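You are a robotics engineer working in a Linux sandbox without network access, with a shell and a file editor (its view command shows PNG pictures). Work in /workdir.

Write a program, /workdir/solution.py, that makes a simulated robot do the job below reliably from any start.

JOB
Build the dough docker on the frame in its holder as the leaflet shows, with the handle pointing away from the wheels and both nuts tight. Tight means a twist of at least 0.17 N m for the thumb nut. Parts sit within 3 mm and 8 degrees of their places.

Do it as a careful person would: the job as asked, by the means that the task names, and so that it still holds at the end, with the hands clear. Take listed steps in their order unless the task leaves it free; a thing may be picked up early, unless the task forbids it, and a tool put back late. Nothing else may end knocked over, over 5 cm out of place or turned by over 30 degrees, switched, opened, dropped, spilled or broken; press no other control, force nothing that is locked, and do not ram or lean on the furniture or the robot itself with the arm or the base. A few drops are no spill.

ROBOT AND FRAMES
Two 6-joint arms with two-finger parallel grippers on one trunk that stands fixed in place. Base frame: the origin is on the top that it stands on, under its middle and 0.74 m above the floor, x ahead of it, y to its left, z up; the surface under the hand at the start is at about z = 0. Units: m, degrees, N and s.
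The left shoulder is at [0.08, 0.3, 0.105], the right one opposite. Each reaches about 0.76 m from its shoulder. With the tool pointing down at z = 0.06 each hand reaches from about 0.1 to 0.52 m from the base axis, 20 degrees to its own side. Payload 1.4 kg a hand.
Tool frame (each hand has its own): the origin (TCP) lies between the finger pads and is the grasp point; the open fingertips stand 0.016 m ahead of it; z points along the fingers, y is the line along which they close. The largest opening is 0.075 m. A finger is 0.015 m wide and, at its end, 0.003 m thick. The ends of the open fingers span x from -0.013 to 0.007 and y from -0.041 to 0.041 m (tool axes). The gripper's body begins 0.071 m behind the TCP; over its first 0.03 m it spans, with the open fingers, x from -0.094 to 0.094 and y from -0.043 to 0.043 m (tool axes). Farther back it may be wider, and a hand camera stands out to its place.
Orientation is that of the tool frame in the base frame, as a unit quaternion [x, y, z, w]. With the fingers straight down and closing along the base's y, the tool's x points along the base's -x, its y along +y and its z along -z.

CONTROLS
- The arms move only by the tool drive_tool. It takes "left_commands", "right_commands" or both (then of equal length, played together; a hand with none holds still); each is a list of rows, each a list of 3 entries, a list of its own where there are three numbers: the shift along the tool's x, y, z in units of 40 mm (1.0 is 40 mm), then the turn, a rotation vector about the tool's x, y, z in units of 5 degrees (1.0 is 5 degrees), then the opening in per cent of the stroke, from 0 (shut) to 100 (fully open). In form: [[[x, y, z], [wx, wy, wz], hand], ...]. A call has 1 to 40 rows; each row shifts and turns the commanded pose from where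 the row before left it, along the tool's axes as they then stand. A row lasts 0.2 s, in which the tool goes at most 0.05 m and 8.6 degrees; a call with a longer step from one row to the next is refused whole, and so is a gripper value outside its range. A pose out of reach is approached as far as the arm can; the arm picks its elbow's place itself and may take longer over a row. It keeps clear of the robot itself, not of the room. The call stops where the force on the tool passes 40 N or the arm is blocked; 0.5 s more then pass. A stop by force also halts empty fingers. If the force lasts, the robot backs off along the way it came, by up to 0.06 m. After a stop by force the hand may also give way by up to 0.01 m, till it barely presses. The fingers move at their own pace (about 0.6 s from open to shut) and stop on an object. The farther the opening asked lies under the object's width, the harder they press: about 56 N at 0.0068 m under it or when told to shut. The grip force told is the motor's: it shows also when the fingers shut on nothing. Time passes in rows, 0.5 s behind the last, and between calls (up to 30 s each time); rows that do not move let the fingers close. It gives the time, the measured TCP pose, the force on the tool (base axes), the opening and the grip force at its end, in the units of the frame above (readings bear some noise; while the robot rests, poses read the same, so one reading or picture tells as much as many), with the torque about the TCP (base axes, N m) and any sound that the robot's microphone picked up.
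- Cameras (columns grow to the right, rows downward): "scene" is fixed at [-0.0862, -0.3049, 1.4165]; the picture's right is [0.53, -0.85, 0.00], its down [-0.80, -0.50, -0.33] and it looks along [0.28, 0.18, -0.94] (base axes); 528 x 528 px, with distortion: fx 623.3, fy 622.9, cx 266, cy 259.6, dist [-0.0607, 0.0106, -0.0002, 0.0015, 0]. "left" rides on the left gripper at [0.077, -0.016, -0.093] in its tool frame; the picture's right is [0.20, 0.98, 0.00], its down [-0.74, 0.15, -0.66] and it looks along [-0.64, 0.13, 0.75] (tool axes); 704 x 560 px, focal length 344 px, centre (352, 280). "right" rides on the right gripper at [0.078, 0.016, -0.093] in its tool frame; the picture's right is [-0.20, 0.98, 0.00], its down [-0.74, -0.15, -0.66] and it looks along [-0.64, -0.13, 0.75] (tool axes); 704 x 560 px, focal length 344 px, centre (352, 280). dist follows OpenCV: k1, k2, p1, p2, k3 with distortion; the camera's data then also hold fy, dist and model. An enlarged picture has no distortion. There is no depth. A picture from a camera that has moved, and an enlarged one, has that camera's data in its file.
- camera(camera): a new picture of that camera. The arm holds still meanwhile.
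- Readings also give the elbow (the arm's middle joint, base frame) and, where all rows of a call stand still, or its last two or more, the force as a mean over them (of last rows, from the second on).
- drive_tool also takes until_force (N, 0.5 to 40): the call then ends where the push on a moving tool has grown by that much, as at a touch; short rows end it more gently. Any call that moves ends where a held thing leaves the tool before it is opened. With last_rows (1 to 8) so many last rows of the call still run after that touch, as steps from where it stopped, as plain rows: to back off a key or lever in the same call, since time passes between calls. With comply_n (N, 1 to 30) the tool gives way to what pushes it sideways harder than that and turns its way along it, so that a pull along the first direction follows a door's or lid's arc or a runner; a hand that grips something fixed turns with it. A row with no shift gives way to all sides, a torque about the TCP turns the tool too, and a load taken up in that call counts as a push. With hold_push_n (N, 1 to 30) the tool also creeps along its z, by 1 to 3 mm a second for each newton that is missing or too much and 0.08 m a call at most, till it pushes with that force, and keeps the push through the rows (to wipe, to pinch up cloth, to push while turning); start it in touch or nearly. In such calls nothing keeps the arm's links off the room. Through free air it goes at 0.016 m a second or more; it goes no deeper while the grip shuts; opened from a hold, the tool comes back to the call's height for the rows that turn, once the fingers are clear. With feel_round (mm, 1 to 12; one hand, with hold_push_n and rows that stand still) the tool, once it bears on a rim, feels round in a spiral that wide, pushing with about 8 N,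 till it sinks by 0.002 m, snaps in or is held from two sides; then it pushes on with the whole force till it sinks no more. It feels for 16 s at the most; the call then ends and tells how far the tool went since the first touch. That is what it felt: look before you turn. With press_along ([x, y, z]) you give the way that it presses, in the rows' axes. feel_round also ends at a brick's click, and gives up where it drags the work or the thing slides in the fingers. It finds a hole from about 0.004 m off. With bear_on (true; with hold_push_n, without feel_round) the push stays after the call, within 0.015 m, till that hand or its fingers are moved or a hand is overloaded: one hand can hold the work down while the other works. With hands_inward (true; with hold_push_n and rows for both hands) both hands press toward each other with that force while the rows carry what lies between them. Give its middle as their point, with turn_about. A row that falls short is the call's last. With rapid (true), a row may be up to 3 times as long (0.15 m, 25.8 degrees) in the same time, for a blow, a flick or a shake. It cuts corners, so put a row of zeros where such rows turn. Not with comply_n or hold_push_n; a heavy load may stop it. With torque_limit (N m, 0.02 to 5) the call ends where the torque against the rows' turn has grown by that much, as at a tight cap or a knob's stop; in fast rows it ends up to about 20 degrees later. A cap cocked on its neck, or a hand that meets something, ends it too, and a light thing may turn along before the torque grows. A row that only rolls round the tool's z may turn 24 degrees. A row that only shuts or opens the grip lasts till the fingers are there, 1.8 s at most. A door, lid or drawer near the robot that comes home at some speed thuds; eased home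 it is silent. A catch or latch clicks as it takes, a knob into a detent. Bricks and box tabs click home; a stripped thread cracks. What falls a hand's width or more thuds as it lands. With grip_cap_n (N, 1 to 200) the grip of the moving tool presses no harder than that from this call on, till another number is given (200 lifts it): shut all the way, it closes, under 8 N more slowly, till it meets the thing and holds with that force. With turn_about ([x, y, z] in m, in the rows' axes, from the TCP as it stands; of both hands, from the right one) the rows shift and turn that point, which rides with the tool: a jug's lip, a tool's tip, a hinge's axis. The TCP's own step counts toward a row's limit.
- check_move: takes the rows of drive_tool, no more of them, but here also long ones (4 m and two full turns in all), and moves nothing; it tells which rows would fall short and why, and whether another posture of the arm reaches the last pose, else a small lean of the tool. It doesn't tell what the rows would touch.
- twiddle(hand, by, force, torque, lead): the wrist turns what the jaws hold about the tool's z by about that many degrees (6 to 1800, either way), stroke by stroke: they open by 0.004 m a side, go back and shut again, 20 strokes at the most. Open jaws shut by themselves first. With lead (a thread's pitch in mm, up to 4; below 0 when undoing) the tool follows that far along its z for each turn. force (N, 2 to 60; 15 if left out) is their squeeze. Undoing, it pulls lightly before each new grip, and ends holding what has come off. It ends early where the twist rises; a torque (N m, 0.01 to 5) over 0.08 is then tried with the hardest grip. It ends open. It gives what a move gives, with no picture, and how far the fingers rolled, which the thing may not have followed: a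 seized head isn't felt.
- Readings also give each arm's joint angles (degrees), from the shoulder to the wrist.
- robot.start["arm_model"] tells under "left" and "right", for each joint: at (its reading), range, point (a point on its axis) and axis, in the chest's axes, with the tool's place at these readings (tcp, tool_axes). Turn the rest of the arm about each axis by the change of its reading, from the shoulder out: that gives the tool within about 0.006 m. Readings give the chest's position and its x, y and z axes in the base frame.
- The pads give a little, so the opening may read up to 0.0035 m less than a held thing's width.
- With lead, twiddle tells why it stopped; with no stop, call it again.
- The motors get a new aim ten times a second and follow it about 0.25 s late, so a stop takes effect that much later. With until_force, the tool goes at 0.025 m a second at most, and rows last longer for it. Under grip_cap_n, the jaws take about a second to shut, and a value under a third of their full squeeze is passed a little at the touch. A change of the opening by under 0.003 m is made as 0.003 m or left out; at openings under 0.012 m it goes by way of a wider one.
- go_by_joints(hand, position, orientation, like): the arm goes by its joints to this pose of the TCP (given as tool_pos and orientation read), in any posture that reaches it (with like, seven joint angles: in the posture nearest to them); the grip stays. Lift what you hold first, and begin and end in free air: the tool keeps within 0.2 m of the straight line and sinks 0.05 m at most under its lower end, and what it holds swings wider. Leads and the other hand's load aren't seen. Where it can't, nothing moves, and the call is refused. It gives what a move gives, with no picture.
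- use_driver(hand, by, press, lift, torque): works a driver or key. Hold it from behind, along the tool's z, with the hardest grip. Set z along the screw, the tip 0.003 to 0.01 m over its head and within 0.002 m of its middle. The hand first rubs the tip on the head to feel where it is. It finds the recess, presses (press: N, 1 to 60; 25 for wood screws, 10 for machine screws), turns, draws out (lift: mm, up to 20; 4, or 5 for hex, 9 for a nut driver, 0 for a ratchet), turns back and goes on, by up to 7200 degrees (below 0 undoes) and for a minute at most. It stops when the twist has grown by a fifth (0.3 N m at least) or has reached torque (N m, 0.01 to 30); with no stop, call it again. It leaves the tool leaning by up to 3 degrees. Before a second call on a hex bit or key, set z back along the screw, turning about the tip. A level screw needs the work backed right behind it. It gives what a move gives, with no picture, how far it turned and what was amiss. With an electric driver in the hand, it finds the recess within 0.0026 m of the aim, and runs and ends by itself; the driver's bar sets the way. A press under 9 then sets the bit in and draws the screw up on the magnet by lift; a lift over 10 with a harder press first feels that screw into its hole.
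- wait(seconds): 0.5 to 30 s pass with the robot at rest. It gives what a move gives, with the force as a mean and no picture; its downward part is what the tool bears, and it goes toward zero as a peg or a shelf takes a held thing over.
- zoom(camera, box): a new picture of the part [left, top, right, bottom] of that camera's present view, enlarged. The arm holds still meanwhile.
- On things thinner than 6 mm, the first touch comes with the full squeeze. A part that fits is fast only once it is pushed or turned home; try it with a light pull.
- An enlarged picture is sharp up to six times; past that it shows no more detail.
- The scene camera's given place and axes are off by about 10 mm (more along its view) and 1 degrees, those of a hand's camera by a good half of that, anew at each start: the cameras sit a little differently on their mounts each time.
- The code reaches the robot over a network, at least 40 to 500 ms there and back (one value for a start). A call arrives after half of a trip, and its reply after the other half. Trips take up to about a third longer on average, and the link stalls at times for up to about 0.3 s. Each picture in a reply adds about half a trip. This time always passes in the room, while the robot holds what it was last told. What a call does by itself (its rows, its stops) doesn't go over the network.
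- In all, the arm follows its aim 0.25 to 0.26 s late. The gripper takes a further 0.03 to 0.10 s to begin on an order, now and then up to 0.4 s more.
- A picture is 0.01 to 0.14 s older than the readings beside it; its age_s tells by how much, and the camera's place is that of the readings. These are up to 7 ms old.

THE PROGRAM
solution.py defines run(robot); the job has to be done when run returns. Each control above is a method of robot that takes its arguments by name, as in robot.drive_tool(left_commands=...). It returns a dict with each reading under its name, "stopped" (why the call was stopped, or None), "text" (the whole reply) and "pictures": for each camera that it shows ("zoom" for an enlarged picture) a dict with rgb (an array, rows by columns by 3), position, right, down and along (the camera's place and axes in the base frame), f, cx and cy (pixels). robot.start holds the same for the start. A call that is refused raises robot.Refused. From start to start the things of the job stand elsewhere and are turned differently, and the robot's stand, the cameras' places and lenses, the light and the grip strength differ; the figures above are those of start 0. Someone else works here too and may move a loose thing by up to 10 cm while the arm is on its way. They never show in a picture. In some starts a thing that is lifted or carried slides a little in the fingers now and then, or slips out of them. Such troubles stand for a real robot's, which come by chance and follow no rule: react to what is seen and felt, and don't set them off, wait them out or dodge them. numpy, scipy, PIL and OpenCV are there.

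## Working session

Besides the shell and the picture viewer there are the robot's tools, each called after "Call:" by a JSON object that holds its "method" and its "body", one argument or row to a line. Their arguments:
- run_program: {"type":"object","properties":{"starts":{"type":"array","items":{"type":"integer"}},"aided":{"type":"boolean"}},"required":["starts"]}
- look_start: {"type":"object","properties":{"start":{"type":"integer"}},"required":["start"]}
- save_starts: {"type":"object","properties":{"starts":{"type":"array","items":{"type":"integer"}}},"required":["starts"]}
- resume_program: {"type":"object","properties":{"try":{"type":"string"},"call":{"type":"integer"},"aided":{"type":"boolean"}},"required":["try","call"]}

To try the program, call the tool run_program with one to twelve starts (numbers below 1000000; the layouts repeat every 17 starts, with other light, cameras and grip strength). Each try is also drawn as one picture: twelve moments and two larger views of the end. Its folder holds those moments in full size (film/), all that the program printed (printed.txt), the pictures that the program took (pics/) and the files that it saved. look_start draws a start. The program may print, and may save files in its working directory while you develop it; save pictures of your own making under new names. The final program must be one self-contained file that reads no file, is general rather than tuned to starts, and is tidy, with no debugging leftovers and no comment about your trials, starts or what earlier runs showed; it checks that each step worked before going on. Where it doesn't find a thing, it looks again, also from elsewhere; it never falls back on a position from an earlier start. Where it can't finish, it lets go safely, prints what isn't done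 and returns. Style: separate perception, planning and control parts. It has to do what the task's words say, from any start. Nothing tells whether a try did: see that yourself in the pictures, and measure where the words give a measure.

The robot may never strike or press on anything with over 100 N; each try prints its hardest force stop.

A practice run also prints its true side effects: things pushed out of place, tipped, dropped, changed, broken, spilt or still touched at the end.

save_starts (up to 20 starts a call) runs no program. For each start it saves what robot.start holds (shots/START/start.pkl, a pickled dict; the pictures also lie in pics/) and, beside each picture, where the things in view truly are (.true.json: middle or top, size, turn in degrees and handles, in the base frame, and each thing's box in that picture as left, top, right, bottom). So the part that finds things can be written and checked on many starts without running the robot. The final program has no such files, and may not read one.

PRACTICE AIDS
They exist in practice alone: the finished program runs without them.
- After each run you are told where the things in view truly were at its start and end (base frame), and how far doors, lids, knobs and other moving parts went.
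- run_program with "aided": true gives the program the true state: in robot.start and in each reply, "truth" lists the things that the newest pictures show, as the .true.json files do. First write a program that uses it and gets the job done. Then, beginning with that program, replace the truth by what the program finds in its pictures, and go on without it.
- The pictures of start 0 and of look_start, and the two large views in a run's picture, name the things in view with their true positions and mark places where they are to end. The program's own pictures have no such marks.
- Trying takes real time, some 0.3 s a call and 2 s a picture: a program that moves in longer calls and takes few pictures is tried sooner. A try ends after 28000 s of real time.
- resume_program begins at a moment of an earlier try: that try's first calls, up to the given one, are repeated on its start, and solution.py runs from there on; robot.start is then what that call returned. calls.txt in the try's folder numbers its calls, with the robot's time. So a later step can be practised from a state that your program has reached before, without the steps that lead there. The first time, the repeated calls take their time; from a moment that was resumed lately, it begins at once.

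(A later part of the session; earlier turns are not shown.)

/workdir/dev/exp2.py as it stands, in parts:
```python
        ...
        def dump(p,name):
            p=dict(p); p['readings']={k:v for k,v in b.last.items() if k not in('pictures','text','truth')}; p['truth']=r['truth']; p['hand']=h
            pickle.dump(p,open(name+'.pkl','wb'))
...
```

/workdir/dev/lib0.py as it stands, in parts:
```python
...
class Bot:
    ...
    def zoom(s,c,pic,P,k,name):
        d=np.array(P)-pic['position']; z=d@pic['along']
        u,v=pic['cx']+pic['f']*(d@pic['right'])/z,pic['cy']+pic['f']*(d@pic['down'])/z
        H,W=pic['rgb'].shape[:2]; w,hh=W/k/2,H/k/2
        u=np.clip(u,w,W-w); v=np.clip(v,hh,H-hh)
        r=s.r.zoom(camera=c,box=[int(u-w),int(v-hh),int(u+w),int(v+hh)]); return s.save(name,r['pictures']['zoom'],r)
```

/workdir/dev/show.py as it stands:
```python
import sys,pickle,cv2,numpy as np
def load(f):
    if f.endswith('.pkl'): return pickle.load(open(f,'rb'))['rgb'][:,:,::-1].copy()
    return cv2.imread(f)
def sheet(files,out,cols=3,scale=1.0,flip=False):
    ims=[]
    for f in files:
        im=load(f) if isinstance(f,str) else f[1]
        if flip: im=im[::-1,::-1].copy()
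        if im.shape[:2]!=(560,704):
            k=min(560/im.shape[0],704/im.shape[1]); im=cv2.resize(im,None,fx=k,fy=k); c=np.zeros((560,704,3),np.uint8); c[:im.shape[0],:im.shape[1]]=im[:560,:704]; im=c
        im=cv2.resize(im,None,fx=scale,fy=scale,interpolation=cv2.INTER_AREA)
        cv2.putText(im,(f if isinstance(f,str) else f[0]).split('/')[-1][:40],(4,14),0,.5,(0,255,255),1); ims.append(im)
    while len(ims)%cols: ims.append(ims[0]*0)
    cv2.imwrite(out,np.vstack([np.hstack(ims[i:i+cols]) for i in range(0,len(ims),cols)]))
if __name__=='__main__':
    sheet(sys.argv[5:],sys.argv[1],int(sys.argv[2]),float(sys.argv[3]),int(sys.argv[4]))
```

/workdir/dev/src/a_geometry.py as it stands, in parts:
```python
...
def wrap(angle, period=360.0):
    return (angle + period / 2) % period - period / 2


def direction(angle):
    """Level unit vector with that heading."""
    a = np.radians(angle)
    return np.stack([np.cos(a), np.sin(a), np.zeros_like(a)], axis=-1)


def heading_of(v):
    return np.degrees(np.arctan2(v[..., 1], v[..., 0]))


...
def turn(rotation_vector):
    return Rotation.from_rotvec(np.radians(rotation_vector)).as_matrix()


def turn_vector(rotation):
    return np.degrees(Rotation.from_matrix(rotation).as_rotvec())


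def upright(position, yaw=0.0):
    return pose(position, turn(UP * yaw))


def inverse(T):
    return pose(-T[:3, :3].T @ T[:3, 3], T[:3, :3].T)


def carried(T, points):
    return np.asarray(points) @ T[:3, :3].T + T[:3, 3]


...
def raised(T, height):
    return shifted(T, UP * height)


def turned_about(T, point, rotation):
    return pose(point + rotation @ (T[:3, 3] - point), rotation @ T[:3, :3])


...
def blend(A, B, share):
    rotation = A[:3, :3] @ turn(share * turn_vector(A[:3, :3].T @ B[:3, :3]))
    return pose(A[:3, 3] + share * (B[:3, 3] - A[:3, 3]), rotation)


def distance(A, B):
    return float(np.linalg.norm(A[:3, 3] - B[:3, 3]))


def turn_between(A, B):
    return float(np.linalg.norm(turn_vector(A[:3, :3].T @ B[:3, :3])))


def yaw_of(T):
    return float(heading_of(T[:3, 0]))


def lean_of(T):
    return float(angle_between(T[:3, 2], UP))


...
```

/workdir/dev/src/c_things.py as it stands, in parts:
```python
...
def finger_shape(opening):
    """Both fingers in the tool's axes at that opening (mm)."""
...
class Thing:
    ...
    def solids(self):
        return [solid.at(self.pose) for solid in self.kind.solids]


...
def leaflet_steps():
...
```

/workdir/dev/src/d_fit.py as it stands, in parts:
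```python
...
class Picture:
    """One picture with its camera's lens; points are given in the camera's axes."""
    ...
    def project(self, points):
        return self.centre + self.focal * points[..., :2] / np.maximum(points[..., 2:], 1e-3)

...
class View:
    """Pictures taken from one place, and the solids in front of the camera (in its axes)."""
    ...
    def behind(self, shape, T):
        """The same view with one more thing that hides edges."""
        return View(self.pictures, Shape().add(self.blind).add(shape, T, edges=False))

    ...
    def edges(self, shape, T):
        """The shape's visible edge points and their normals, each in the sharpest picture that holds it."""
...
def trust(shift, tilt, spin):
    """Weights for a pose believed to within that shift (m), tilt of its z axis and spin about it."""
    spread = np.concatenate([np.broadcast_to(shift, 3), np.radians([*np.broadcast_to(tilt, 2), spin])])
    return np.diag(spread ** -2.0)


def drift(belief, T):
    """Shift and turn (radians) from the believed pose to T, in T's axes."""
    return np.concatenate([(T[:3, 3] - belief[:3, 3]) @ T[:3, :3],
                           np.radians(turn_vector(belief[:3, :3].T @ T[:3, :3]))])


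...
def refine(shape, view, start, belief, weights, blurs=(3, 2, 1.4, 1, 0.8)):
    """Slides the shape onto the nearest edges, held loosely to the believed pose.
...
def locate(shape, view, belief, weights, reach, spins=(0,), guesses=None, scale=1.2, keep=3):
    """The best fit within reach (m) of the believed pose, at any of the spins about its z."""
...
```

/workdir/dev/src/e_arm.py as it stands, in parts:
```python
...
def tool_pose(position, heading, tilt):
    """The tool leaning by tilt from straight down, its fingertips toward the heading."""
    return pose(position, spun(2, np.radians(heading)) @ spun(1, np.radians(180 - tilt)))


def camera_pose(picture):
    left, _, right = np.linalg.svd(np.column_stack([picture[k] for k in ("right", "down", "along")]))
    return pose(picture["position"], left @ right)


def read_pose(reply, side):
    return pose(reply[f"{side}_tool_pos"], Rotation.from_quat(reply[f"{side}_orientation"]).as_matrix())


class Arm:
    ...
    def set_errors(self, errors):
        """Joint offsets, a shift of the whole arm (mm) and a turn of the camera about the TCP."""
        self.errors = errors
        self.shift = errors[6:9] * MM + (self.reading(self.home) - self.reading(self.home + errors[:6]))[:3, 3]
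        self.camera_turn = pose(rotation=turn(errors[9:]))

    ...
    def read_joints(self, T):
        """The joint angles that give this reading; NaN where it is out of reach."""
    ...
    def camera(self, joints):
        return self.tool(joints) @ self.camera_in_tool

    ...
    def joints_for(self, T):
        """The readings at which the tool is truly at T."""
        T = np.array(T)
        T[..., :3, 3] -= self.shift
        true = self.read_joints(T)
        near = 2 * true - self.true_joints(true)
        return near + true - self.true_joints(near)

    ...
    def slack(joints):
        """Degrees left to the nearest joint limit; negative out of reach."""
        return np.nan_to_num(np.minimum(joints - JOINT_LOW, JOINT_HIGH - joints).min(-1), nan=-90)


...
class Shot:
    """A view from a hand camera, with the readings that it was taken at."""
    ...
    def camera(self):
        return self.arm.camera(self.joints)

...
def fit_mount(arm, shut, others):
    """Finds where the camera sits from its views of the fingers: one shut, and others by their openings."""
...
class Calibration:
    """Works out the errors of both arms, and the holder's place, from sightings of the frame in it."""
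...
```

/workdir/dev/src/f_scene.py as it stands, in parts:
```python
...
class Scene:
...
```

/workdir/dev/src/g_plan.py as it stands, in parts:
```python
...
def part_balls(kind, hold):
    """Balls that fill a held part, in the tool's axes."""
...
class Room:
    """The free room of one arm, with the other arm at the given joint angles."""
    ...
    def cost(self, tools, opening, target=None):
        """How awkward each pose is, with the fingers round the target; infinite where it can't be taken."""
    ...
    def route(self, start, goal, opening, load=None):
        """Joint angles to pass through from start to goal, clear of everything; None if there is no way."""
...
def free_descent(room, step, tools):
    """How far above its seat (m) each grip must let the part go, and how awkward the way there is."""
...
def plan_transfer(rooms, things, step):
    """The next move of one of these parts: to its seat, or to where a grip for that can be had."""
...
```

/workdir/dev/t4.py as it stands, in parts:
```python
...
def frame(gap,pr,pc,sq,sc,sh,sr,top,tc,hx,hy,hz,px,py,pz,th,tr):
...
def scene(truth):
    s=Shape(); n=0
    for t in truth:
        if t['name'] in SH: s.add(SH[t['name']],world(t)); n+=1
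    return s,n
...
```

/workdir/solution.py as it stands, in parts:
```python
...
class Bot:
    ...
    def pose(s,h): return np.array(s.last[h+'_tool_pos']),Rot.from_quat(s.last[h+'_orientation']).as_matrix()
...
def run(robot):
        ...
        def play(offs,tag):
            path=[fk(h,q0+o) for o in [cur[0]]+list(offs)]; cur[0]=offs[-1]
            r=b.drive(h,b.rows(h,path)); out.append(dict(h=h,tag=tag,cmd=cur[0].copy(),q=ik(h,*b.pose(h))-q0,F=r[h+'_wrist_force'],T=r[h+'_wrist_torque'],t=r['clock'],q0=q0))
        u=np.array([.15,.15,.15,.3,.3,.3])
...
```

```bash
cd /workdir/dev; cat > src/h_hand.py <<'EOF'
# =============================================================================
# Control: one hand
# =============================================================================
ROW_SHIFT, ROW_TURN = 0.04, 7.5       # the longest row used
ROWS_PER_CALL = 40


class Setback(Exception):
    """A step did not go as planned; the job looks again and retries."""


class Hand:
    """Drives one arm with its gripper, and takes pictures with its camera."""

    def __init__(self, robot, side):
        self.robot, self.side, self.arm = robot, side, Arm(side, robot.start)
        self.reply = robot.start
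        self.aim = self.reading          # the commanded pose
        self.lag = np.zeros(6)           # by how much the joints trail their command in free air
        self.asked = MAX_OPENING
        self.held = self.hold = None     # the part in the fingers, and its pose in the tool's axes

    @property
    def reading(self):
        return read_pose(self.reply, self.side)

    @property
    def joints(self):
        return self.arm.read_joints(self.reading)

    @property
    def tool(self):
        return self.arm.tool(self.joints)

    @property
    def opening(self):
        return self.reply[f"{self.side}_width"] / MM

    @property
    def strain(self):
        """How far the command lies beyond the tool, in the base frame."""
        return self.arm.reading(self.arm.read_joints(self.aim) - self.lag)[:3, 3] - self.reading[:3, 3]

    def drive(self, aims, **options):
        """Plays one row for each commanded pose; tells why it was stopped, if it was."""
        for first in range(0, len(aims), ROWS_PER_CALL):
            rows = []
            for aim in aims[first:first + ROWS_PER_CALL]:
                step, self.aim = inverse(self.aim) @ aim, aim
                rows.append([(step[:3, 3] / 0.04).tolist(), (turn_vector(step[:3, :3]) / 5).tolist(),
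                             100 * self.asked / MAX_OPENING])
            self.reply = self.robot.drive_tool(**{f"{self.side}_commands": rows}, **options)
            if self.reply["stopped"]:
                self.aim = self.reading
                return self.reply["stopped"]
        return None

    def follow(self, way, pace=1.0, **options):
        """Runs through these joint angles, easing in and out."""
        corners = [self.arm.read_joints(self.aim)] + [joints + self.lag for joints in way]
        joints = np.vstack([np.linspace(a, b, int(np.abs(b - a).max() / 2) + 2) for a, b in zip(corners, corners[1:])])
        poses = self.arm.reading(joints)
        rows = np.cumsum([0] + [max(distance(a, b) / ROW_SHIFT, turn_between(a, b) / ROW_TURN) / pace + 1e-9
                                for a, b in zip(poses, poses[1:])])
        speeds = np.ones(1)
        while speeds.sum() < rows[-1]:
            ramp = np.arange(len(speeds) + 1)
            speeds = np.minimum(1, 0.4 * (1 + np.minimum(ramp, ramp[::-1])))
        marks = np.cumsum(speeds) / speeds.sum() * rows[-1]
        return self.drive(self.arm.reading(np.column_stack([np.interp(marks, rows, j) for j in joints.T])), **options)

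    def travel(self, way, pace=1.0):
        """Follows a way through free air."""
        stopped = self.follow(way, pace)
        if stopped:
            raise Setback(f"the {self.side} arm was stopped: {stopped}")
        self.lag = self.arm.read_joints(self.aim) - self.joints

    def line(self, goal, start=None):
        """Joint angles along the straight line of the tool to the goal."""
        start = self.tool if start is None else start
        count = int(max(distance(start, goal) / 0.008, turn_between(start, goal) / 4)) + 1
        way = self.arm.joints_for(np.array([blend(start, goal, (k + 1) / count) for k in range(count)]))
        if self.arm.slack(way).min() < -1:
            raise Setback(f"the {self.side} arm cannot reach that far")
        return way

    def glide(self, goal, pace=0.5):
        self.travel(self.line(goal), pace)

    def settle(self, goal, tolerance=0.6 * MM, point=(0, 0, 0), tries=5):
        """Works against the joints' friction till that point of the tool is at its goal."""
        for _ in range(tries):
            miss = np.linalg.norm(carried(self.tool, point) - carried(goal, point))
            if miss < tolerance:
                break
            joints = self.arm.joints_for(goal)
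            self.travel([joints - 0.25 * (joints - self.joints)], 0.5)

    def open_to(self, opening, force=200):
        self.asked = float(np.clip(opening, 0, MAX_OPENING))
        self.drive([self.aim], grip_cap_n=force)

    def look(self, point=None, zoom=2.0, wide=False):
        """A view from the camera: wide, enlarged round a point, or both."""
        lens, pictures = self.arm.lens, []
        if point is not None:
            half = lens.size / zoom / 2
            middle = np.clip(lens.project(carried(inverse(self.arm.camera(self.joints)), point)), half, lens.size - half)
            corners = np.concatenate([middle - half, middle + half]).astype(int).tolist()
            pictures.append(self.robot.zoom(camera=self.side, box=corners)["pictures"]["zoom"])
        if point is None or wide:
            pictures.append(self.robot.camera(camera=self.side)["pictures"][self.side])
        view = View([Picture.of(data) for data in pictures])
        joints = self.arm.read_joints(camera_pose(pictures[0]) @ inverse(self.arm.read_mount))
        return Shot(self.arm, joints, view.behind(finger_shape(round(self.opening)), inverse(self.arm.camera_in_tool)))


EOF
cat exp2.py 2>/dev/null | head -70; ls
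```

```text
import json, cv2
def run(robot):
    sys.stdout=open('log.txt','w',buffering=1)
    b=Bot(robot)
    allt={}
    def snap(h,name,P=None,k=3):
        r=robot.camera(camera=h); p=dict(r['pictures'][h])
        for t in r['truth']: allt[(t['name'],tuple(t['centre']))]=t
        def dump(p,name):
            p=dict(p); p['readings']={k:v for k,v in b.last.items() if k not in('pictures','text','truth')}; p['truth']=r['truth']; p['hand']=h
            pickle.dump(p,open(name+'.pkl','wb'))
        dump(p,name)
        if P is not None:
            d=np.array(P)-p['position']; z=d@p['along']
            u,v=p['cx']+p['f']*(d@p['right'])/z,p['cy']+p['f']*(d@p['down'])/z
            w,hh=704/k/2,560/k/2; u=np.clip(u,w,704-w); v=np.clip(v,hh,560-hh)
            dump(robot.zoom(camera=h,box=[int(u-w),int(v-hh),int(u+w),int(v+hh)])['pictures']['zoom'],name+'_z')
    def go(h,p,yaw,tilt):
        R=tool_rot(yaw,tilt)
        if not ok(h,p,R,3): print('skip',h,p,yaw,tilt); return False
        b.joints(h,p,R,fix=False); return True
    for h,s in (('left',1),('right',-1)):
        b.grip(h,100); snap(h,h+'_open',b.pose(h)[0],2.4)
        b.grip(h,40); snap(h,h+'_half',b.pose(h)[0],2.4)
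        b.grip(h,0); snap(h,h+'_shut',b.pose(h)[0],2.4)
        for i,(x,y,z,yaw,tilt) in enumerate([(.40,.33,.17,3,20),(.30,.33,.17,5,5),(.24,.48,.15,-55,0),(.27,.30,.15,-95,0),(.27,.15,.17,-35,5),(.17,.12,.15,-65,0)]):
            if go(h,[x,y*s,z],yaw*s,tilt): snap(h,f'{h}_s{i}')
        go(h,[.25,.40*s,.22],25*s,30)
    F=[t for t in allt.values() if t['name']=='docker frame'][0]; c=np.array(F['centre'])
    for h,s in (('left',1),('right',-1)):
        az=np.degrees(np.arctan2(c[1]-.3*s,c[0]-.06)); u=np.array([np.cos(np.radians(az)),np.sin(np.radians(az)),0])
        go(h,np.array([.06,.3*s,.23])+u*.27,az,30)
        b.grip(h,40)
        for i,(back,z,dy,tilt) in enumerate([(.12,.19,0,20),(.07,.195,0,35),(0.02,.195,0,42),(0.02,.195,45,45),(0.02,.195,-45,45),(0.04,.2,0,55)]):
            p=c-u*back; p[2]=z
            if go(h,p,az+dy,tilt): snap(h,f'{h}_f{i}',c+[0,0,.03],2)
        go(h,np.array([.06,.3*s,.23])+u*.27,az,30)
        b.grip(h,100)
        go(h,[.33,.36*s,.2],10*s,30)
        for i,(x,y,z,yaw,tilt) in enumerate([(.33,.40,.09,-40,30),(.50,.42,.09,-25,38),(.36,.3,.09,45,35)]):
            if go(h,[x,y*s,z],yaw*s,tilt): snap(h,f'{h}_t{i}')
        go(h,[.25,.40*s,.22],25*s,30)
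    json.dump(list(allt.values()),open('truth.json','w'))
campose.pkl
dv.py
exp1.py
exp2.py
exp3.py
kin0.py
lib0.py
show.py
src
t1.py
t10.py
t11.py
t12.py
t13.py
t2.py
t3.py
t4.py
t5.py
t6.py
t7.py
t8.py
t9.py
```

```bash
cd /workdir/dev; cat > src/i_job.py <<'EOF'
# =============================================================================
# Control: the job
# =============================================================================
GRIP_FORCE = 25


class Job:
    def __init__(self, robot):
        self.hands = [Hand(robot, side) for side in ("left", "right")]
        self.scene = Scene()
        self.calibration = Calibration([hand.arm for hand in self.hands])

    def other(self, hand):
        return self.hands[1 - self.hands.index(hand)]

    def room(self, hand):
        return Room(hand.arm, self.scene, self.other(hand).arm, self.other(hand).joints)

    def go(self, hand, T):
        load = part_balls(hand.held.kind, hand.hold) if hand.held else None
        way = self.room(hand).route(hand.joints, hand.arm.joints_for(T), max(hand.opening, hand.asked), load)
        if way is None:
            raise Setback(f"no free way for the {hand.side} arm")
        hand.travel(way)

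    @staticmethod
    def parking(arm):
        return tool_pose((0.24, 0.42 * arm.outward, 0.22), 30 * arm.outward, 30)

    def park(self, hand):
        if distance(hand.tool, self.parking(hand.arm)) > 0.02:
            self.go(hand, self.parking(hand.arm))

    def find_camera(self, hand):
        views = {}
        for opening in (MAX_OPENING, 0):
            hand.open_to(opening)
            views[opening] = View(hand.look(hand.tool[:3, 3], 2.4, wide=True).view.pictures)
        fit = fit_mount(hand.arm, views.pop(0), views)
        note("mount", hand.side, fit.support, (inverse(fit.pose) - hand.arm.read_mount)[:3, 3] / MM)  # DBG
        hand.arm.mount = inverse(fit.pose)

    def calibrate(self, hand):
        hand.asked = 30
        for back, z, swing, tilt in ((0.12, 0.19, 0, 20), (0.07, 0.195, 0, 35), (0.02, 0.195, 45, 45),
                                     (0.02, 0.195, -45, 45), (0.04, 0.2, 0, 55)):
            holder = self.scene.holder
            heading = heading_of(holder[:3, 3] - hand.arm.base)
            T = tool_pose(holder[:3, 3] - back * direction(heading) + z * UP, heading + swing, tilt)
            if not np.isfinite(self.room(hand).cost(T[None], 30)[0]):
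                note("skip view", back, swing)  # DBG
                continue
            self.go(hand, T)
            shot = hand.look(holder[:3, 3] + 0.1 * UP, 2, wide=True)
            if any(seen[0].arm is hand.arm for seen in self.calibration.sightings):
                fit = locate(FRAME_IN_HOLDER, shot.view, shot.seen(holder), trust(0.01, 2, 2), 0.008, scale=0.8, keep=2)
            else:
                guesses = [shot.seen(turned_about(holder, hand.tool[:3, 3], turn([x, y, 0])))
                           for x in range(-6, 7, 3) for y in range(-6, 7, 3)]
                fit = locate(FRAME_IN_HOLDER, View(shot.view.pictures[1:], shot.view.blind), shot.seen(holder),
                             trust(0.03, 5, 5), 0.025, guesses=guesses, scale=0.7, keep=5)
                fit = refine(FRAME_IN_HOLDER, shot.view, fit.pose, fit.pose, trust(0.03, 5, 5))
            note("calib", hand.side, round(fit.support, 2), fit.count)  # DBG
            if fit.support > 0.45:
                self.calibration.add(shot, fit)
                self.scene.holder = self.scene.frame = self.calibration.holder
        note("errors", hand.arm.errors, self.calibration.place)  # DBG

    def sight(self, hand, thing, reach=10 * MM):
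        shot = hand.look(thing.middle, 2.5 if thing.kind.solids[0].radius else 1.5)
        spins_ = np.arange(-15, 16, 6) if thing.kind is WHEEL else (0,)
        fit = locate(thing.kind.shape, shot.view, shot.seen(thing.pose), trust(5 * MM, 1.0, 8), reach, spins_)
        T = shot.camera @ fit.pose
        note("sight", thing.kind.name, round(fit.support, 2), fit.count, (T - thing.pose)[:3, 3] / MM, lean_of(T), versus(thing.kind, T))  # DBG
        draw(shot, [(thing.kind.shape, fit.pose)], "sight")  # DBG
        return upright(T[:3, 3], yaw_of(T) if thing.kind.spin else yaw_of(thing.pose))

    def see_held(self, hand, shot):
        kind = hand.held.kind
        belief = inverse(hand.arm.camera_in_tool) @ hand.hold
        fit = locate(kind.shape, shot.view, belief, trust(2 * MM, 4, 4), 3 * MM, keep=2)
        hold = hand.arm.camera_in_tool @ fit.pose
        note("held", round(fit.support, 2), fit.count, drift(hand.hold, hold)[:3] / MM, np.degrees(drift(hand.hold, hold)[3:]), np.sqrt(np.diag(np.linalg.inv(fit.weights))) * ([1e3] * 3 + [57] * 3), versus(kind, shot.camera @ fit.pose))  # DBG
        hand.hold = hold
        return fit

    def take(self, hand, transfer):
        thing, kind = transfer.thing, transfer.thing.kind
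        hand.asked = kind.width + FINGER_PLAY
        self.go(hand, raised(transfer.pick, HOVER))
        seen = self.sight(hand, thing)
        pick = seen @ inverse(thing.pose) @ transfer.pick
        hand.glide(pick)
        hand.settle(pick)
        note("at pick", (hand.tool - pick)[:3, 3] / MM, hand.reply[hand.side + "_wrist_force"])  # DBG
        hand.open_to(0, GRIP_FORCE)
        note("gripped", hand.opening, hand.reply[hand.side + "_grip_force"], hand.reply["text"][-300:])  # DBG
        hand.held, hand.hold = thing, inverse(hand.tool) @ pick @ inverse(transfer.grip)
        self.scene.loose.remove(thing)
        hand.glide(raised(pick, HOVER))
        shot = hand.look(hand.tool[:3, 3], 3)
        fit = self.see_held(hand, shot)
        draw(shot, [(kind.shape, fit.pose)], "held")  # DBG

    def aim_at_post(self, hand, part):
        shot = hand.look(part[:3, 3] - 0.02 * UP, 2)
        fit = self.see_held(hand, shot)
        view = shot.view.behind(hand.held.kind.shape, fit.pose)
        for thing in self.scene.mounted:
            view = view.behind(thing.kind.shape, shot.seen(thing.pose))
        frame = locate(FRAME, view, shot.seen(self.scene.frame), trust(2 * MM, 0.7, 0.7), 4 * MM, keep=2)
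        T = shot.camera @ frame.pose
        top = lambda T: carried(T, (0, 0, SHOULDER * MM))  # DBG
        note("frame", round(frame.support, 2), frame.count, (top(T) - top(self.scene.frame)) / MM, np.degrees(drift(self.scene.frame, T)[3:]), versus(None, T))  # DBG
        draw(shot, [(hand.held.kind.shape, fit.pose), (FRAME, frame.pose)], "aim")  # DBG
        return T

    def thread_on(self, hand, transfer, step):
        seat = inverse(self.scene.frame) @ transfer.goal
        frame = self.scene.frame

        def tool_at(height):
            return frame @ raised(seat, (height - step.z) * MM) @ inverse(hand.hold)

        self.go(hand, tool_at(STUD_TOP + APPROACH))
        frame = self.aim_at_post(hand, hand.tool @ hand.hold)
        hand.glide(tool_at(STUD_TOP + 5), 0.3)
        hand.settle(tool_at(STUD_TOP + 5), point=hand.hold[:3, 3])
        frame = self.aim_at_post(hand, hand.tool @ hand.hold)
        hand.glide(tool_at(SHOULDER + 4), 0.2)
        hand.settle(tool_at(SHOULDER + 4), point=hand.hold[:3, 3])
        frame = self.aim_at_post(hand, hand.tool @ hand.hold)
        lowest = step.z + free_descent(self.room(hand), step, tool_at(step.z)[None])[0][0] / MM
        height = SHOULDER + 4
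        while height > lowest:
            height = max(lowest, height - (10 if height > SHOULDER - 10 else 35))
            stopped = hand.follow(hand.line(tool_at(height)), 0.2)
            note("down", height, stopped, (hand.tool - tool_at(height))[:3, 3] / MM, hand.opening, hand.reply[hand.side + "_wrist_force"])  # DBG
            if stopped or (hand.tool - tool_at(height))[2, 3] > 4 * MM:
                break
        self.aim_at_post(hand, hand.tool @ hand.hold)
        hand.open_to(step.kind.width + RELEASE_PLAY)
        note("released", hand.reply["text"][-200:])  # DBG
        thing, hand.held = hand.held, None
        thing.pose = self.scene.frame @ seat
        self.scene.mounted.append(thing)
        hand.glide(tool_at(STUD_TOP + 12))
        shot = hand.look(thing.middle, 2)
        note("ended", versus(step.kind, thing.pose))  # DBG
        draw(shot, [], "end")  # DBG

    def set_down(self, hand, transfer):
        put = transfer.goal @ inverse(hand.hold)
        self.go(hand, raised(put, HOVER))
        hand.glide(raised(put, 1 * MM))
        hand.open_to(hand.held.kind.width + FINGER_PLAY)
        thing, hand.held = hand.held, None
        thing.pose = transfer.goal
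        self.scene.loose.append(thing)
        hand.glide(raised(put, HOVER))

    def do(self, step):
        while True:
            rooms = [Room(hand.arm, self.scene, self.other(hand).arm,
                          self.other(hand).arm.joints_for(self.parking(self.other(hand).arm))) for hand in self.hands]
            transfer = plan_transfer(rooms, [thing for thing in self.scene.loose if thing.kind is step.kind], step)
            hand = self.hands[transfer.arm is self.hands[1].arm]
            note("PLAN", step, hand.side, transfer.thing.pose[:2, 3], ht(transfer.pick), ht(transfer.goal @ transfer.grip), round(transfer.cost, 1), transfer.mounts)  # DBG
            self.park(self.other(hand))
            self.take(hand, transfer)
            checkpoint(self, "held", transfer)  # DBG
            if transfer.mounts:
                return self.thread_on(hand, transfer, step)
            self.set_down(hand, transfer)


EOF
cat > hook.py <<'EOF'
# ---------------------------------------------------------------- development harness
import json, os, pickle, sys, time, traceback
np.set_printoptions(precision=2, suppress=True, linewidth=200)
NAMES = {'docker wheel': WHEEL, 'spacer ring': RING, 'long sleeve': SLEEVE, 'docker handle': HANDLE, 'top link': LINK, 'thumb nut': NUT}
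KINDS = {k.name: k for k in STOCK}
class Dev:
    calls = 0; clock = 0; truth = []; every = {}; drawn = 0; log = None; saved = 0
class Counted:
    def __init__(self, robot, start):
        self.robot, self.start, self.Refused = robot, start, robot.Refused
    def __getattr__(self, name):
        def call(**kw):
            r = getattr(self.robot, name)(**kw)
            Dev.calls += 1; Dev.clock = r.get('clock', Dev.clock)
            if r.get('pictures') and r.get('truth'):
                Dev.truth = r['truth']
                for t in r['truth']: Dev.every[(t['name'], tuple(np.round(t['centre'], 2)))] = t
            if r.get('stopped'): note('  !stopped', r['stopped'], '|', r['text'][:400].replace('\n', ' '))
            return r
        return call
def note(*a):
    print('%4d %5.0f' % (Dev.calls, Dev.clock), *[round(float(x), 2) if isinstance(x, (float, np.floating)) else x for x in a], file=Dev.log, flush=True)
def ht(T): return '%.0f/%.0f' % (wrap(heading_of(T[:3, 1]) - 90), np.degrees(np.arctan2(T[:3, 2] @ np.cross(T[:3, 1], UP), -T[2, 2])))
def true_pose(t):
    c = np.array(t['centre']); c[2] = 0 if t['name'] != 'top link' else .012
    if t['name'] == 'docker handle': c = c - direction(float(t['yaw'])) * .055
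    if t['name'] == 'leaflet': return upright(c - direction(t['yaw'] + 90.) * .0965, t['yaw'] + 90)
    return upright(c, t['yaw'])
def versus(kind, T):
    mid = carried(T, kind.solids[0].pose[:3, 3] if kind else (0, 0, .0815))
    c = [t for t in Dev.truth if NAMES.get(t['name'], 0) is kind or (kind is None and t['name'] == 'docker frame')]
    if not c: return ''
    t = min(c, key=lambda t: np.linalg.norm(mid - t['centre']))
    return 'est-true %s yaw %.1f true tilt %s est %.1f' % ((mid - t['centre']) / MM, wrap(yaw_of(T) - t['yaw'], (kind.spin or 1e-3) if kind else 360), t.get('tilt'), lean_of(T))
def draw(shot, items, name):
    pic = shot.view.pictures[0]; im = pic.rgb[:, :, ::-1].copy()
    for k, (shape, T) in enumerate(items):
        for p, P, n in View([pic], shot.view.blind).edges(shape, T):
            for u in p.project(P): cv2.circle(im, (int(round(u[0] * 16)), int(round(u[1] * 16))), 12, [(255, 0, 255), (0, 255, 255), (255, 255, 0)][k % 3], -1, cv2.LINE_AA, 4)
    os.makedirs('dbg', exist_ok=True); cv2.imwrite('dbg/%04d_%s.jpg' % (Dev.calls, name), im)
    pickle.dump(dict(side=shot.arm.side, joints=shot.joints, pics=[(p.rgb, p.focal, p.centre) for p in shot.view.pictures], blind=shot.view.blind.solids, camera=shot.camera,
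                     cit=shot.arm.camera_in_tool, poses=[T for _, T in items], truth=Dev.truth), open('dbg/%04d_%s.pkl' % (Dev.calls, name), 'wb'))
def plain(x, job):
    if isinstance(x, Kind): return ('@kind', x.name)
    if isinstance(x, Arm): return ('@arm', x.side)
    if isinstance(x, (Thing, Transfer)): return ('@' + type(x).__name__, {k: plain(v, job) for k, v in vars(x).items()})
    if isinstance(x, list): return [plain(v, job) for v in x]
    return x
def revive(x, job):
    if isinstance(x, tuple) and x and isinstance(x[0], str):
        if x[0] == '@kind': return KINDS[x[1]]
        if x[0] == '@arm': return [h.arm for h in job.hands if h.side == x[1]][0]
        if x[0][0] == '@': return globals()[x[0][1:]](**{k: revive(v, job) for k, v in x[1].items()})
    if isinstance(x, list): return [revive(v, job) for v in x]
    return x
def checkpoint(job, name, extra=None):
    s = dict(name=name, calls=Dev.calls, extra=plain(extra, job), scene={k: plain(v, job) for k, v in vars(job.scene).items()},
             hands=[dict({k: plain(v, job) for k, v in vars(h).items() if k not in ('robot', 'arm', 'reply')}, reply={k: v for k, v in h.reply.items() if k != 'pictures'}) for h in job.hands],
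             arms=[(h.arm.mount, h.arm.errors) for h in job.hands], origin=Dev.origin)
    os.makedirs('cp', exist_ok=True); pickle.dump(s, open('cp/%04d.pkl' % Dev.calls, 'wb')); note('checkpoint', name, Dev.calls)
def true_scene(s, T):
    for t in T:
        if t['name'] in NAMES: s.loose.append(Thing(NAMES[t['name']], true_pose(t)))
        if t['name'] == 'docker frame': s.frame = s.holder = true_pose(t)
        if t['name'] == 'leaflet': s.leaflet = true_pose(t)
        if t['name'] == 'top link': s.rest = raised(true_pose(t), -.012)
def begin(robot):
    Dev.log = open('log.txt', 'w')
    if 'arm_model' in robot.start and robot.start['clock'] == 0:
        Dev.origin = os.path.abspath('start.pkl'); pickle.dump(robot.start, open('start.pkl', 'wb')); Dev.truth = robot.start.get('truth') or []
        for t in Dev.truth: Dev.every[(t['name'], tuple(np.round(t['centre'], 2)))] = t
        return Job(Counted(robot, robot.start)), None
    s = pickle.load(open(RESUME, 'rb')); Dev.origin = s['origin']
    if not os.path.exists(Dev.origin): Dev.origin = ORIGIN
    job = Job(Counted(robot, pickle.load(open(Dev.origin, 'rb')))); Dev.calls = s['calls']
    vars(job.scene).update({k: revive(v, job) for k, v in s['scene'].items()})
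    for h, d, (m, e) in zip(job.hands, s['hands'], s['arms']):
        vars(h).update({k: revive(v, job) for k, v in d.items()}); h.arm.mount = m; h.arm.set_errors(e)
    return job, (s['name'], revive(s['extra'], job))
def run(robot):
    job, state = begin(robot)
    try: experiment(job, state)
    except Exception:
        traceback.print_exc(file=Dev.log); Dev.log.flush(); print('FAILED', traceback.format_exc()[-300:])
EOF
cat > build.py <<'EOF'
"""build.py final | build.py EXPERIMENT.py [RUN CALL]"""
import sys,glob,re,os
src=''.join(open(f).read() for f in sorted(glob.glob('/workdir/dev/src/*.py')))
if sys.argv[1]=='final':
    out=''.join(l for l in src.splitlines(True) if '# DBG' not in l).rstrip()+'\n'
else:
    out=src+open('/workdir/dev/hook.py').read()+open(sys.argv[1]).read()
    if len(sys.argv)>2:
        d=glob.glob('/workdir/runs/%s*'%sys.argv[2])[0]
        o=d
        while not os.path.exists(o+'/start.pkl'): o=re.search(r"ORIGIN = '(.*)/start.pkl'",open(o+'/solution.py').read()).group(1)
        out+="\nRESUME = '%s/cp/%04d.pkl'\nORIGIN = '%s/start.pkl'\n"%(d,int(sys.argv[3]),o); print(os.path.basename(d))
compile(out,'solution.py','exec'); open('/workdir/solution.py','w').write(out); print(len(out.splitlines()),'lines')
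EOF
cat > x1.py <<'EOF'
def experiment(job, state):
    if not state:
        for hand in job.hands: job.find_camera(hand)
        for hand, s in zip(job.hands, (1, -1)):
            for x, y, z, yaw, tilt in [(.30,.33,.17,5,5),(.27,.30,.15,-95,0),(.27,.15,.17,-35,5)]:
                hand.travel([hand.arm.joints_for(tool_pose((x, y * s, z), yaw * s, tilt))]); hand.look()
            hand.travel([hand.arm.joints_for(job.parking(hand.arm))])
        true_scene(job.scene, Dev.every.values()); note('known', [t.kind.name for t in job.scene.loose])
        for hand in job.hands:
            job.calibrate(hand); job.park(hand)
        checkpoint(job, 'ready')
    for step in leaflet_steps()[len(job.scene.mounted):3]:
        job.do(step); checkpoint(job, 'ready')
EOF
python build.py x1.py
```

```text
1513 lines
```

Call:
{"method": "run_program", "body": {
  "starts": [0],
  "aided": true
}}

```text
start 0: the program ran to its end; ended at 173 s after 160 calls; force stops 0; side effects: none; picture: runs/010_start0/film.png
truly, at the start (base frame, m): docker wheel middle [0.524, -0.135, 0.007], turned 58.0 degrees; spacer ring middle [0.41, 0.391, 0.005], turned -180.0 degrees; docker wheel middle [0.266, 0.417, 0.007], turned 150.0 degrees; spacer ring middle [0.305, 0.243, 0.005], turned 13.0 degrees; docker wheel middle [0.233, 0.193, 0.007], turned 3.0 degrees; spacer ring middle [0.366, 0.233, 0.005], turned -22.0 degrees; docker wheel middle [0.312, 0.147, 0.007], turned -101.0 degrees; spacer ring middle [0.312, 0.311, 0.005], turned 64.0 degrees; docker wheel middle [0.445, 0.131, 0.007], turned -150.0 degrees; long sleeve middle [0.366, -0.412, 0.021], turned -48.0 degrees; long sleeve middle [0.593, -0.406, 0.021], turned -81.0 degrees; docker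 handle middle [0.405, -0.136, 0.013], turned 98.0 degrees; top link middle [0.345, -0.22, 0.016], turned -90.0 degrees; thumb nut middle [0.501, -0.296, 0.009], turned 165.0 degrees; thumb nut middle [0.287, -0.088, 0.009], turned 102.0 degrees; docker frame middle [0.45, -0.01, 0.081], turned -90.0 degrees
truly, at the end (base frame, m): docker wheel middle [0.524, -0.135, 0.007], turned 58.0 degrees; spacer ring middle [0.41, 0.391, 0.005], turned -180.0 degrees; docker wheel middle [0.45, 0.016, 0.052], turned 78.0 degrees; spacer ring middle [0.305, 0.243, 0.005], turned 13.0 degrees; docker wheel middle [0.233, 0.193, 0.007], turned 3.0 degrees; spacer ring middle [0.366, 0.233, 0.005], turned -22.0 degrees; docker wheel middle [0.45, 0.016, 0.028], turned -102.0 degrees; docker wheel middle [0.445, 0.131, 0.007], turned -150.0 degrees; long sleeve middle [0.366, -0.412, 0.021], turned -48.0 degrees; long sleeve middle [0.593, -0.406, 0.021], turned -81.0 degrees; docker handle middle [0.405, -0.136, 0.013], turned 98.0 degrees; top link middle [0.345, -0.22, 0.016], turned -90.0 degrees; thumb nut middle [0.501, -0.296, 0.009], turned 165.0 degrees; thumb nut middle [0.287, -0.088, 0.009], turned 102.0 degrees; docker frame middle [0.45, -0.01, 0.081], turned -90.0 degrees; leaflet middle [0.688, -0.044, 0.133], turned -90.0 degrees
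```

```bash
cd /workdir/runs/010_start0; cat log.txt; ls dbg | head -50
```

```text
   6     2 mount left 0.64 [-1.   -3.96 -3.97]
  12     5 mount right 0.65 [ 4.83 -2.41 -5.36]
  26    28 known ['wheel', 'spacer ring', 'wheel', 'spacer ring', 'wheel', 'spacer ring', 'wheel', 'spacer ring', 'wheel', 'sleeve', 'sleeve', 'handle', 'top link', 'thumb nut', 'thumb nut']
  29    31 calib left 0.76 764
  32    34 calib left 0.76 777
  35    36 calib left 0.61 347
  38    40 calib left 0.65 430
  41    43 calib left 0.63 357
  41    43 errors [ 0.   -0.06  0.02 -2.28  2.71 -0.61 -0.    0.   -0.39 -0.37 -0.15  0.03] [454.21 -10.47 -89.27]
  45    50 calib right 0.77 754
  48    52 calib right 0.76 788
  51    55 calib right 0.67 379
  54    59 calib right 0.5 403
  57    62 calib right 0.63 376
  57    62 errors [ 0.12  0.06  0.1   5.72  0.27  0.76  0.11 -0.74  0.89 -0.05 -0.36  0.09] [451.55  -9.67 -89.92]
  58    66 checkpoint ready 58
  58    66 PLAN wheel on the round post, 0 mm up left [0.31 0.15] -29/35 -30/35 1.5 True
  60    69 sight wheel 0.61 365 [ 0.42 -1.34  0.52] 0.07 est-true [ 0.42 -1.34  0.52] yaw -0.3 true tilt 0 est 0.1
  66    75 at pick [ 0.06 -0.4   0.67] [-1.7, 2.0, 0.5]
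  67    77 gripped 34.0 21.6 th: 0.03
right_grip_force: 0.1
right_joint angles: [-39.1, -29.4, 0.0, 105.3, 68.2, 85.3, -8.6]
right_elbow: [-0.0252, -0.231, 0.335]
left joints allow a turn about the tool's z of: [120.0, -120.0]
chest position: [0.0001, -0.0, 0.1051]
chest axes: [[1.0, 0.0, 0.0], [0.0, 1.0, 0.0], [0.0, 0.0, 1.0]]
  69    78 held 0.66 342 [ 0.87  0.38 -0.88] [ 0.18 -0.11  0.19] [0.17 0.05 0.07 0.1  0.1  0.17] est-true [ 0.25 -1.84  0.86] yaw -0.3 true tilt 0 est 0.1
  69    78 checkpoint held 69
  71    81 held 0.58 342 [-0.06 -0.02  0.01] [ 0.02 -0.01 -0.04] [0.26 0.08 0.11 0.16 0.15 0.26] est-true [ 0.91  0.07 -0.14] yaw 0.1 true tilt 1 est 0.6
  71    81 frame 0.66 369 [-0.95 -0.17 -0.75] [-0.05  0.04  0.03] est-true [ 0.55  0.2  -0.25] yaw 0.1 true tilt 0 est 0.1
  78    87 held 0.59 342 [0.02 0.01 0.  ] [ 0.01  0.01 -0.04] [0.27 0.08 0.11 0.16 0.15 0.26] est-true [ 0.99  1.24 -0.3 ] yaw 0.0 true tilt 0 est 0.5
  78    87 frame 0.69 427 [-0.08  0.45 -0.59] [-0.   -0.09  0.04] est-true [ 1.47  0.71 -0.09] yaw 0.1 true tilt 0 est 0.1
  85    92 held 0.59 342 [-0.08 -0.02  0.02] [-0.01 -0.02  0.03] [0.27 0.08 0.11 0.16 0.15 0.27] est-true [2.12 1.84 0.22] yaw 0.2 true tilt 0 est 0.2
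  85    92 frame 0.68 417 [ 0.66  1.11 -0.54] [-0.09  0.01  0.16] est-true [ 2.13  1.45 -0.04] yaw 0.2 true tilt 0 est 0.1
  86    94 down 127.0 None [ 0.86 -0.29  3.37] 34.0 [1.4, -1.2, 2.4]
  87    95 down 117.0 None [ 0.74 -0.43 -0.77] 34.0 [0.9, -1.3, 1.7]
  88    97 down 82.0 None [-0.32 -1.01 -0.27] 34.0 [5.6, -2.9, 1.6]
  89    98 down 63.27 None [-0.59 -1.53  1.1 ] 34.0 [6.7, -3.8, 2.1]
  90    98 held 0.5 342 [-0.03 -0.02  0.02] [-0.09  0.05 -0.13] [0.26 0.08 0.11 0.16 0.16 0.26] est-true [ 1.12 -0.05  0.57] yaw 0.1 true tilt 0 est 0.1
  90    98 frame 0.63 411 [ 0.06 -0.61 -0.21] [ 0.   -0.05 -0.  ] est-true [ 1.61 -0.32  0.29] yaw 0.1 true tilt 0 est 0.1
  91   100 released t_elbow: [-0.0252, -0.231, 0.335]
left joints allow a turn about the tool's z of: [120.0, -110.0]
chest position: [0.0001, -0.0, 0.1051]
chest axes: [[1.0, 0.0, 0.0], [0.0, 1.0, 0.0], [0.0, 0.0, 1.0]]
  93   102 ended est-true [1.51 0.33 0.  ] yaw 0.1 true tilt 0 est 0.0
  93   102 checkpoint ready 93
  93   102 PLAN spacer ring on the round post, 14 mm up left [0.31 0.31] 4/40 -30/40 0.8 True
  95   106 sight spacer ring 0.89 210 [-1.32  0.58  0.4 ] 0.7 est-true [-1.32  0.52  0.4 ] yaw 0.0 true tilt 0 est 0.7
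 101   112 at pick [ 1.87 -0.7   1.42] [1.2, 2.1, 0.6]
 102   113 gripped 22.0 21.8 th: 0.03
right_grip_force: 0.1
right_joint angles: [-39.2, -29.5, 0.0, 105.4, 68.3, 85.3, -8.6]
right_elbow: [-0.0252, -0.231, 0.335]
left joints allow a turn about the tool's z of: [130.0, -130.0]
chest position: [0.0001, -0.0, 0.1051]
chest axes: [[1.0, 0.0, 0.0], [0.0, 1.0, 0.0], [0.0, 0.0, 1.0]]
 104   114 held 0.75 202 [ 0.64 -0.32 -0.97] [0.78 0.03 0.  ] [0.25 0.05 0.07 0.15 0.14 3.98] est-true [-0.99  0.67  0.53] yaw 0.0 true tilt 1 est 1.1
 104   114 checkpoint held 104
 106   118 held 0.68 201 [ 0.14  0.06 -0.05] [ 0.   -0.02  0.  ] [0.38 0.08 0.11 0.24 0.21 3.98] est-true [0.84 0.8  0.38] yaw 0.0 true tilt 1 est 0.7
 106   118 frame 0.6 345 [-0.31  0.01 -0.36] [-0.31  0.08 -0.01] est-true [0.96 0.42 0.14] yaw 0.1 true tilt 0 est 0.3
 113   123 held 0.67 201 [ 0.04 -0.02 -0.03] [-0.02  0.04 -0.  ] [0.38 0.08 0.11 0.24 0.22 3.98] est-true [ 2.27  1.34 -0.6 ] yaw -0.0 true tilt 0 est 0.6
 113   123 frame 0.67 407 [1.01 0.79 0.11] [-0.16 -0.06  0.18] est-true [2.42 1.07 0.61] yaw 0.3 true tilt 0 est 0.2
 120   129 held 0.65 202 [ 0.16  0.02 -0.02] [ 0.03 -0.21 -0.  ] [0.38 0.08 0.11 0.23 0.22 3.98] est-true [1.66 0.16 0.51] yaw -0.0 true tilt 0 est 0.2
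 120   129 frame 0.65 437 [ 0.21  0.08 -0.25] [-0.22  0.11  0.08] est-true [1.56 0.5  0.25] yaw 0.2 true tilt 0 est 0.2
 121   130 down 127.0 None [0.65 0.19 2.44] 22.0 [7.1, -5.3, 3.3]
 122   132 down 117.0 None [1.21 1.17 2.14] 22.0 [-1.2, 0.8, 0.1]
 123   134 down 82.0 None [1.07 0.88 6.21] 22.0 [0.1, -1.5, 0.9]
 124   134 held 0.36 155 [-0.68  0.02 -2.37] [ 0.05 16.07 -0.08] [0.55 0.11 0.03 0.25 0.24 3.98] est-true [ 2.15  0.25 -2.32] yaw 0.0 true tilt 1 est 15.1
 124   134 frame 0.66 416 [ 0.44  0.08 -0.23] [-0.07  0.01  0.36] est-true [1.92 0.42 0.27] yaw 0.4 true tilt 0 est 0.1
 125   135 released t_elbow: [-0.0251, -0.23, 0.3351]
left joints allow a turn about the tool's z of: [120.0, -110.0]
chest position: [0.0001, -0.0, 0.1051]
chest axes: [[1.0, 0.0, 0.0], [0.0, 1.0, 0.0], [0.0, 0.0, 1.0]]
 127   137 ended est-true [1.51 0.33 0.  ] yaw -0.0 true tilt 0 est 0.0
 127   137 checkpoint ready 127
 127   137 PLAN wheel on the round post, 24 mm up left [0.27 0.42] 42/40 -30/40 0.4 True
 129   141 sight wheel 0.66 365 [-3.43  3.27  1.67] 1.17 est-true [-3.38  3.14  1.66] yaw -0.2 true tilt 0 est 1.2
 135   147 at pick [0.68 0.27 1.12] [0.2, 0.2, -0.3]
 136   148 gripped 34.0 21.4 th: 0.03
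right_grip_force: 0.0
right_joint angles: [-39.2, -29.5, 0.0, 105.4, 68.3, 85.3, -8.6]
right_elbow: [-0.0251, -0.23, 0.3351]
left joints allow a turn about the tool's z of: [140.0, -110.0]
chest position: [0.0001, -0.0, 0.1051]
chest axes: [[1.0, 0.0, 0.0], [0.0, 1.0, 0.0], [0.0, 0.0, 1.0]]
 138   150 held 0.69 341 [ 0.51  0.72 -0.36] [ 1.18 -0.58 -0.51] [0.18 0.05 0.06 0.09 0.09 0.17] est-true [-2.74  2.09  1.52] yaw 0.1 true tilt 0 est 1.3
 138   150 checkpoint held 138
 140   154 held 0.57 341 [-0.01  0.03 -0.  ] [0.06 0.05 0.06] [0.28 0.08 0.09 0.15 0.14 0.3 ] est-true [ 0.88  0.65 -0.58] yaw 0.5 true tilt 0 est 0.1
 140   154 frame 0.65 373 [-0.54  0.02 -0.47] [-0.14  0.03  0.05] est-true [0.88 0.38 0.03] yaw 0.1 true tilt 0 est 0.1
 145   158 held 0.6 341 [ 0.13  0.04 -0.04] [0.02 0.01 0.02] [0.27 0.08 0.09 0.15 0.14 0.29] est-true [1.42 0.73 0.45] yaw 0.0 true tilt 0 est 0.2
 145   158 frame 0.67 390 [ 0.26  0.8  -0.05] [-0.14  0.02  0.09] est-true [1.68 1.15 0.45] yaw 0.2 true tilt 0 est 0.1
 152   164 held 0.59 341 [ 0.06 -0.01 -0.01] [-0.04 -0.05 -0.09] [0.29 0.08 0.1  0.15 0.14 0.29] est-true [2.19 1.41 0.37] yaw 0.2 true tilt 0 est 0.2
 152   164 frame 0.67 381 [ 0.58  0.86 -0.23] [-0.07 -0.01  0.3 ] est-true [2.07 1.18 0.27] yaw 0.4 true tilt 0 est 0.1
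 153   165 down 127.0 None [ 2.94 -0.12  3.34] 34.0 [2.6, -2.2, 3.1]
 154   166 down 117.0 None [ 0.46 -0.58 -0.43] 34.0 [-1.7, 0.9, 0.0]
 155   168 down 82.0 None [1.25 0.51 2.11] 34.0 [0.4, -0.2, 1.2]
 156   170 down 59.71 None [ 0.84 -1.16  1.97] 34.0 [4.6, -2.9, 1.7]
 157   170 held 0.52 341 [-0.26 -0.05  0.07] [-0.05  0.09 -0.  ] [0.27 0.08 0.1  0.15 0.15 0.28] est-true [ 2.01 -0.1   0.09] yaw 0.2 true tilt 0 est 0.2
 157   170 frame 0.58 338 [-0.22 -0.14  0.16] [-0.07 -0.03  0.52] est-true [1.27 0.16 0.66] yaw 0.6 true tilt 0 est 0.1
 158   171 released t_elbow: [-0.0251, -0.23, 0.3351]
left joints allow a turn about the tool's z of: [120.0, -110.0]
chest position: [0.0001, -0.0, 0.1051]
chest axes: [[1.0, 0.0, 0.0], [0.0, 1.0, 0.0], [0.0, 0.0, 1.0]]
 160   173 ended est-true [1.51 0.33 0.  ] yaw 0.1 true tilt 0 est 0.0
 160   173 checkpoint ready 160
0060_sight.jpg
0060_sight.pkl
0069_held.jpg
0069_held.pkl
0071_aim.jpg
0071_aim.pkl
0078_aim.jpg
0078_aim.pkl
0085_aim.jpg
0085_aim.pkl
0090_aim.jpg
0090_aim.pkl
0093_end.jpg
0093_end.pkl
0095_sight.jpg
0095_sight.pkl
0104_held.jpg
0104_held.pkl
0106_aim.jpg
0106_aim.pkl
0113_aim.jpg
0113_aim.pkl
0120_aim.jpg
0120_aim.pkl
0124_aim.jpg
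0124_aim.pkl
0127_end.jpg
0127_end.pkl
0129_sight.jpg
0129_sight.pkl
0138_held.jpg
0138_held.pkl
0140_aim.jpg
0140_aim.pkl
0145_aim.jpg
0145_aim.pkl
0152_aim.jpg
0152_aim.pkl
0157_aim.jpg
0157_aim.pkl
0160_end.jpg
0160_end.pkl
```

View /workdir/runs/010_start0/film.png

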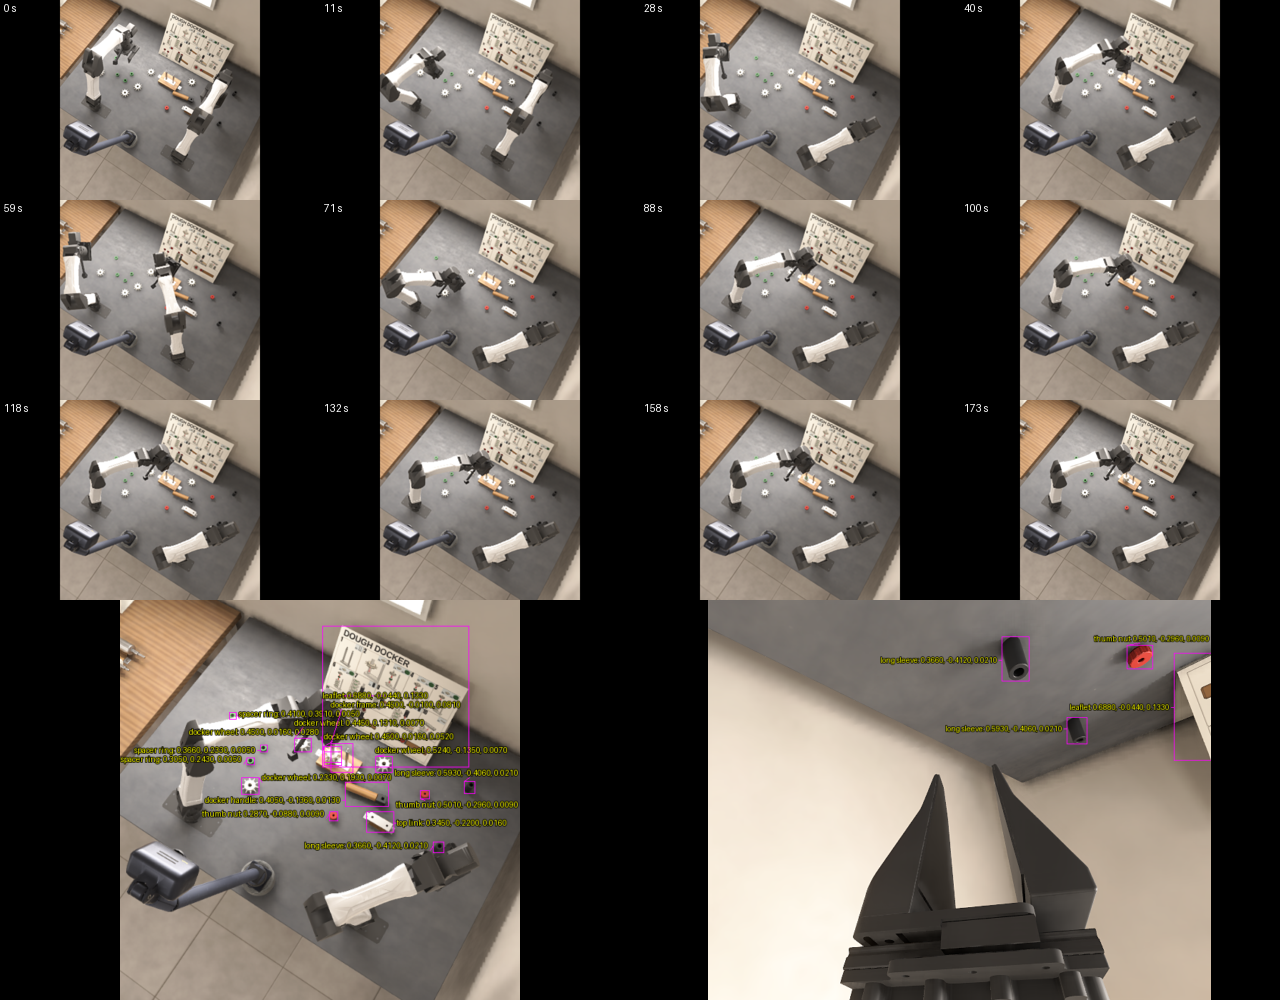

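```bash
cd /workdir/runs/010_start0/dbg; python ../../../dev/show.py /tmp/s.png 3 0.7 1 0060_sight.jpg 0069_held.jpg 0078_aim.jpg 0085_aim.jpg 0090_aim.jpg 0093_end.jpg 0104_held.jpg 0120_aim.jpg 0124_aim.jpg
```

```text
(no output)
```

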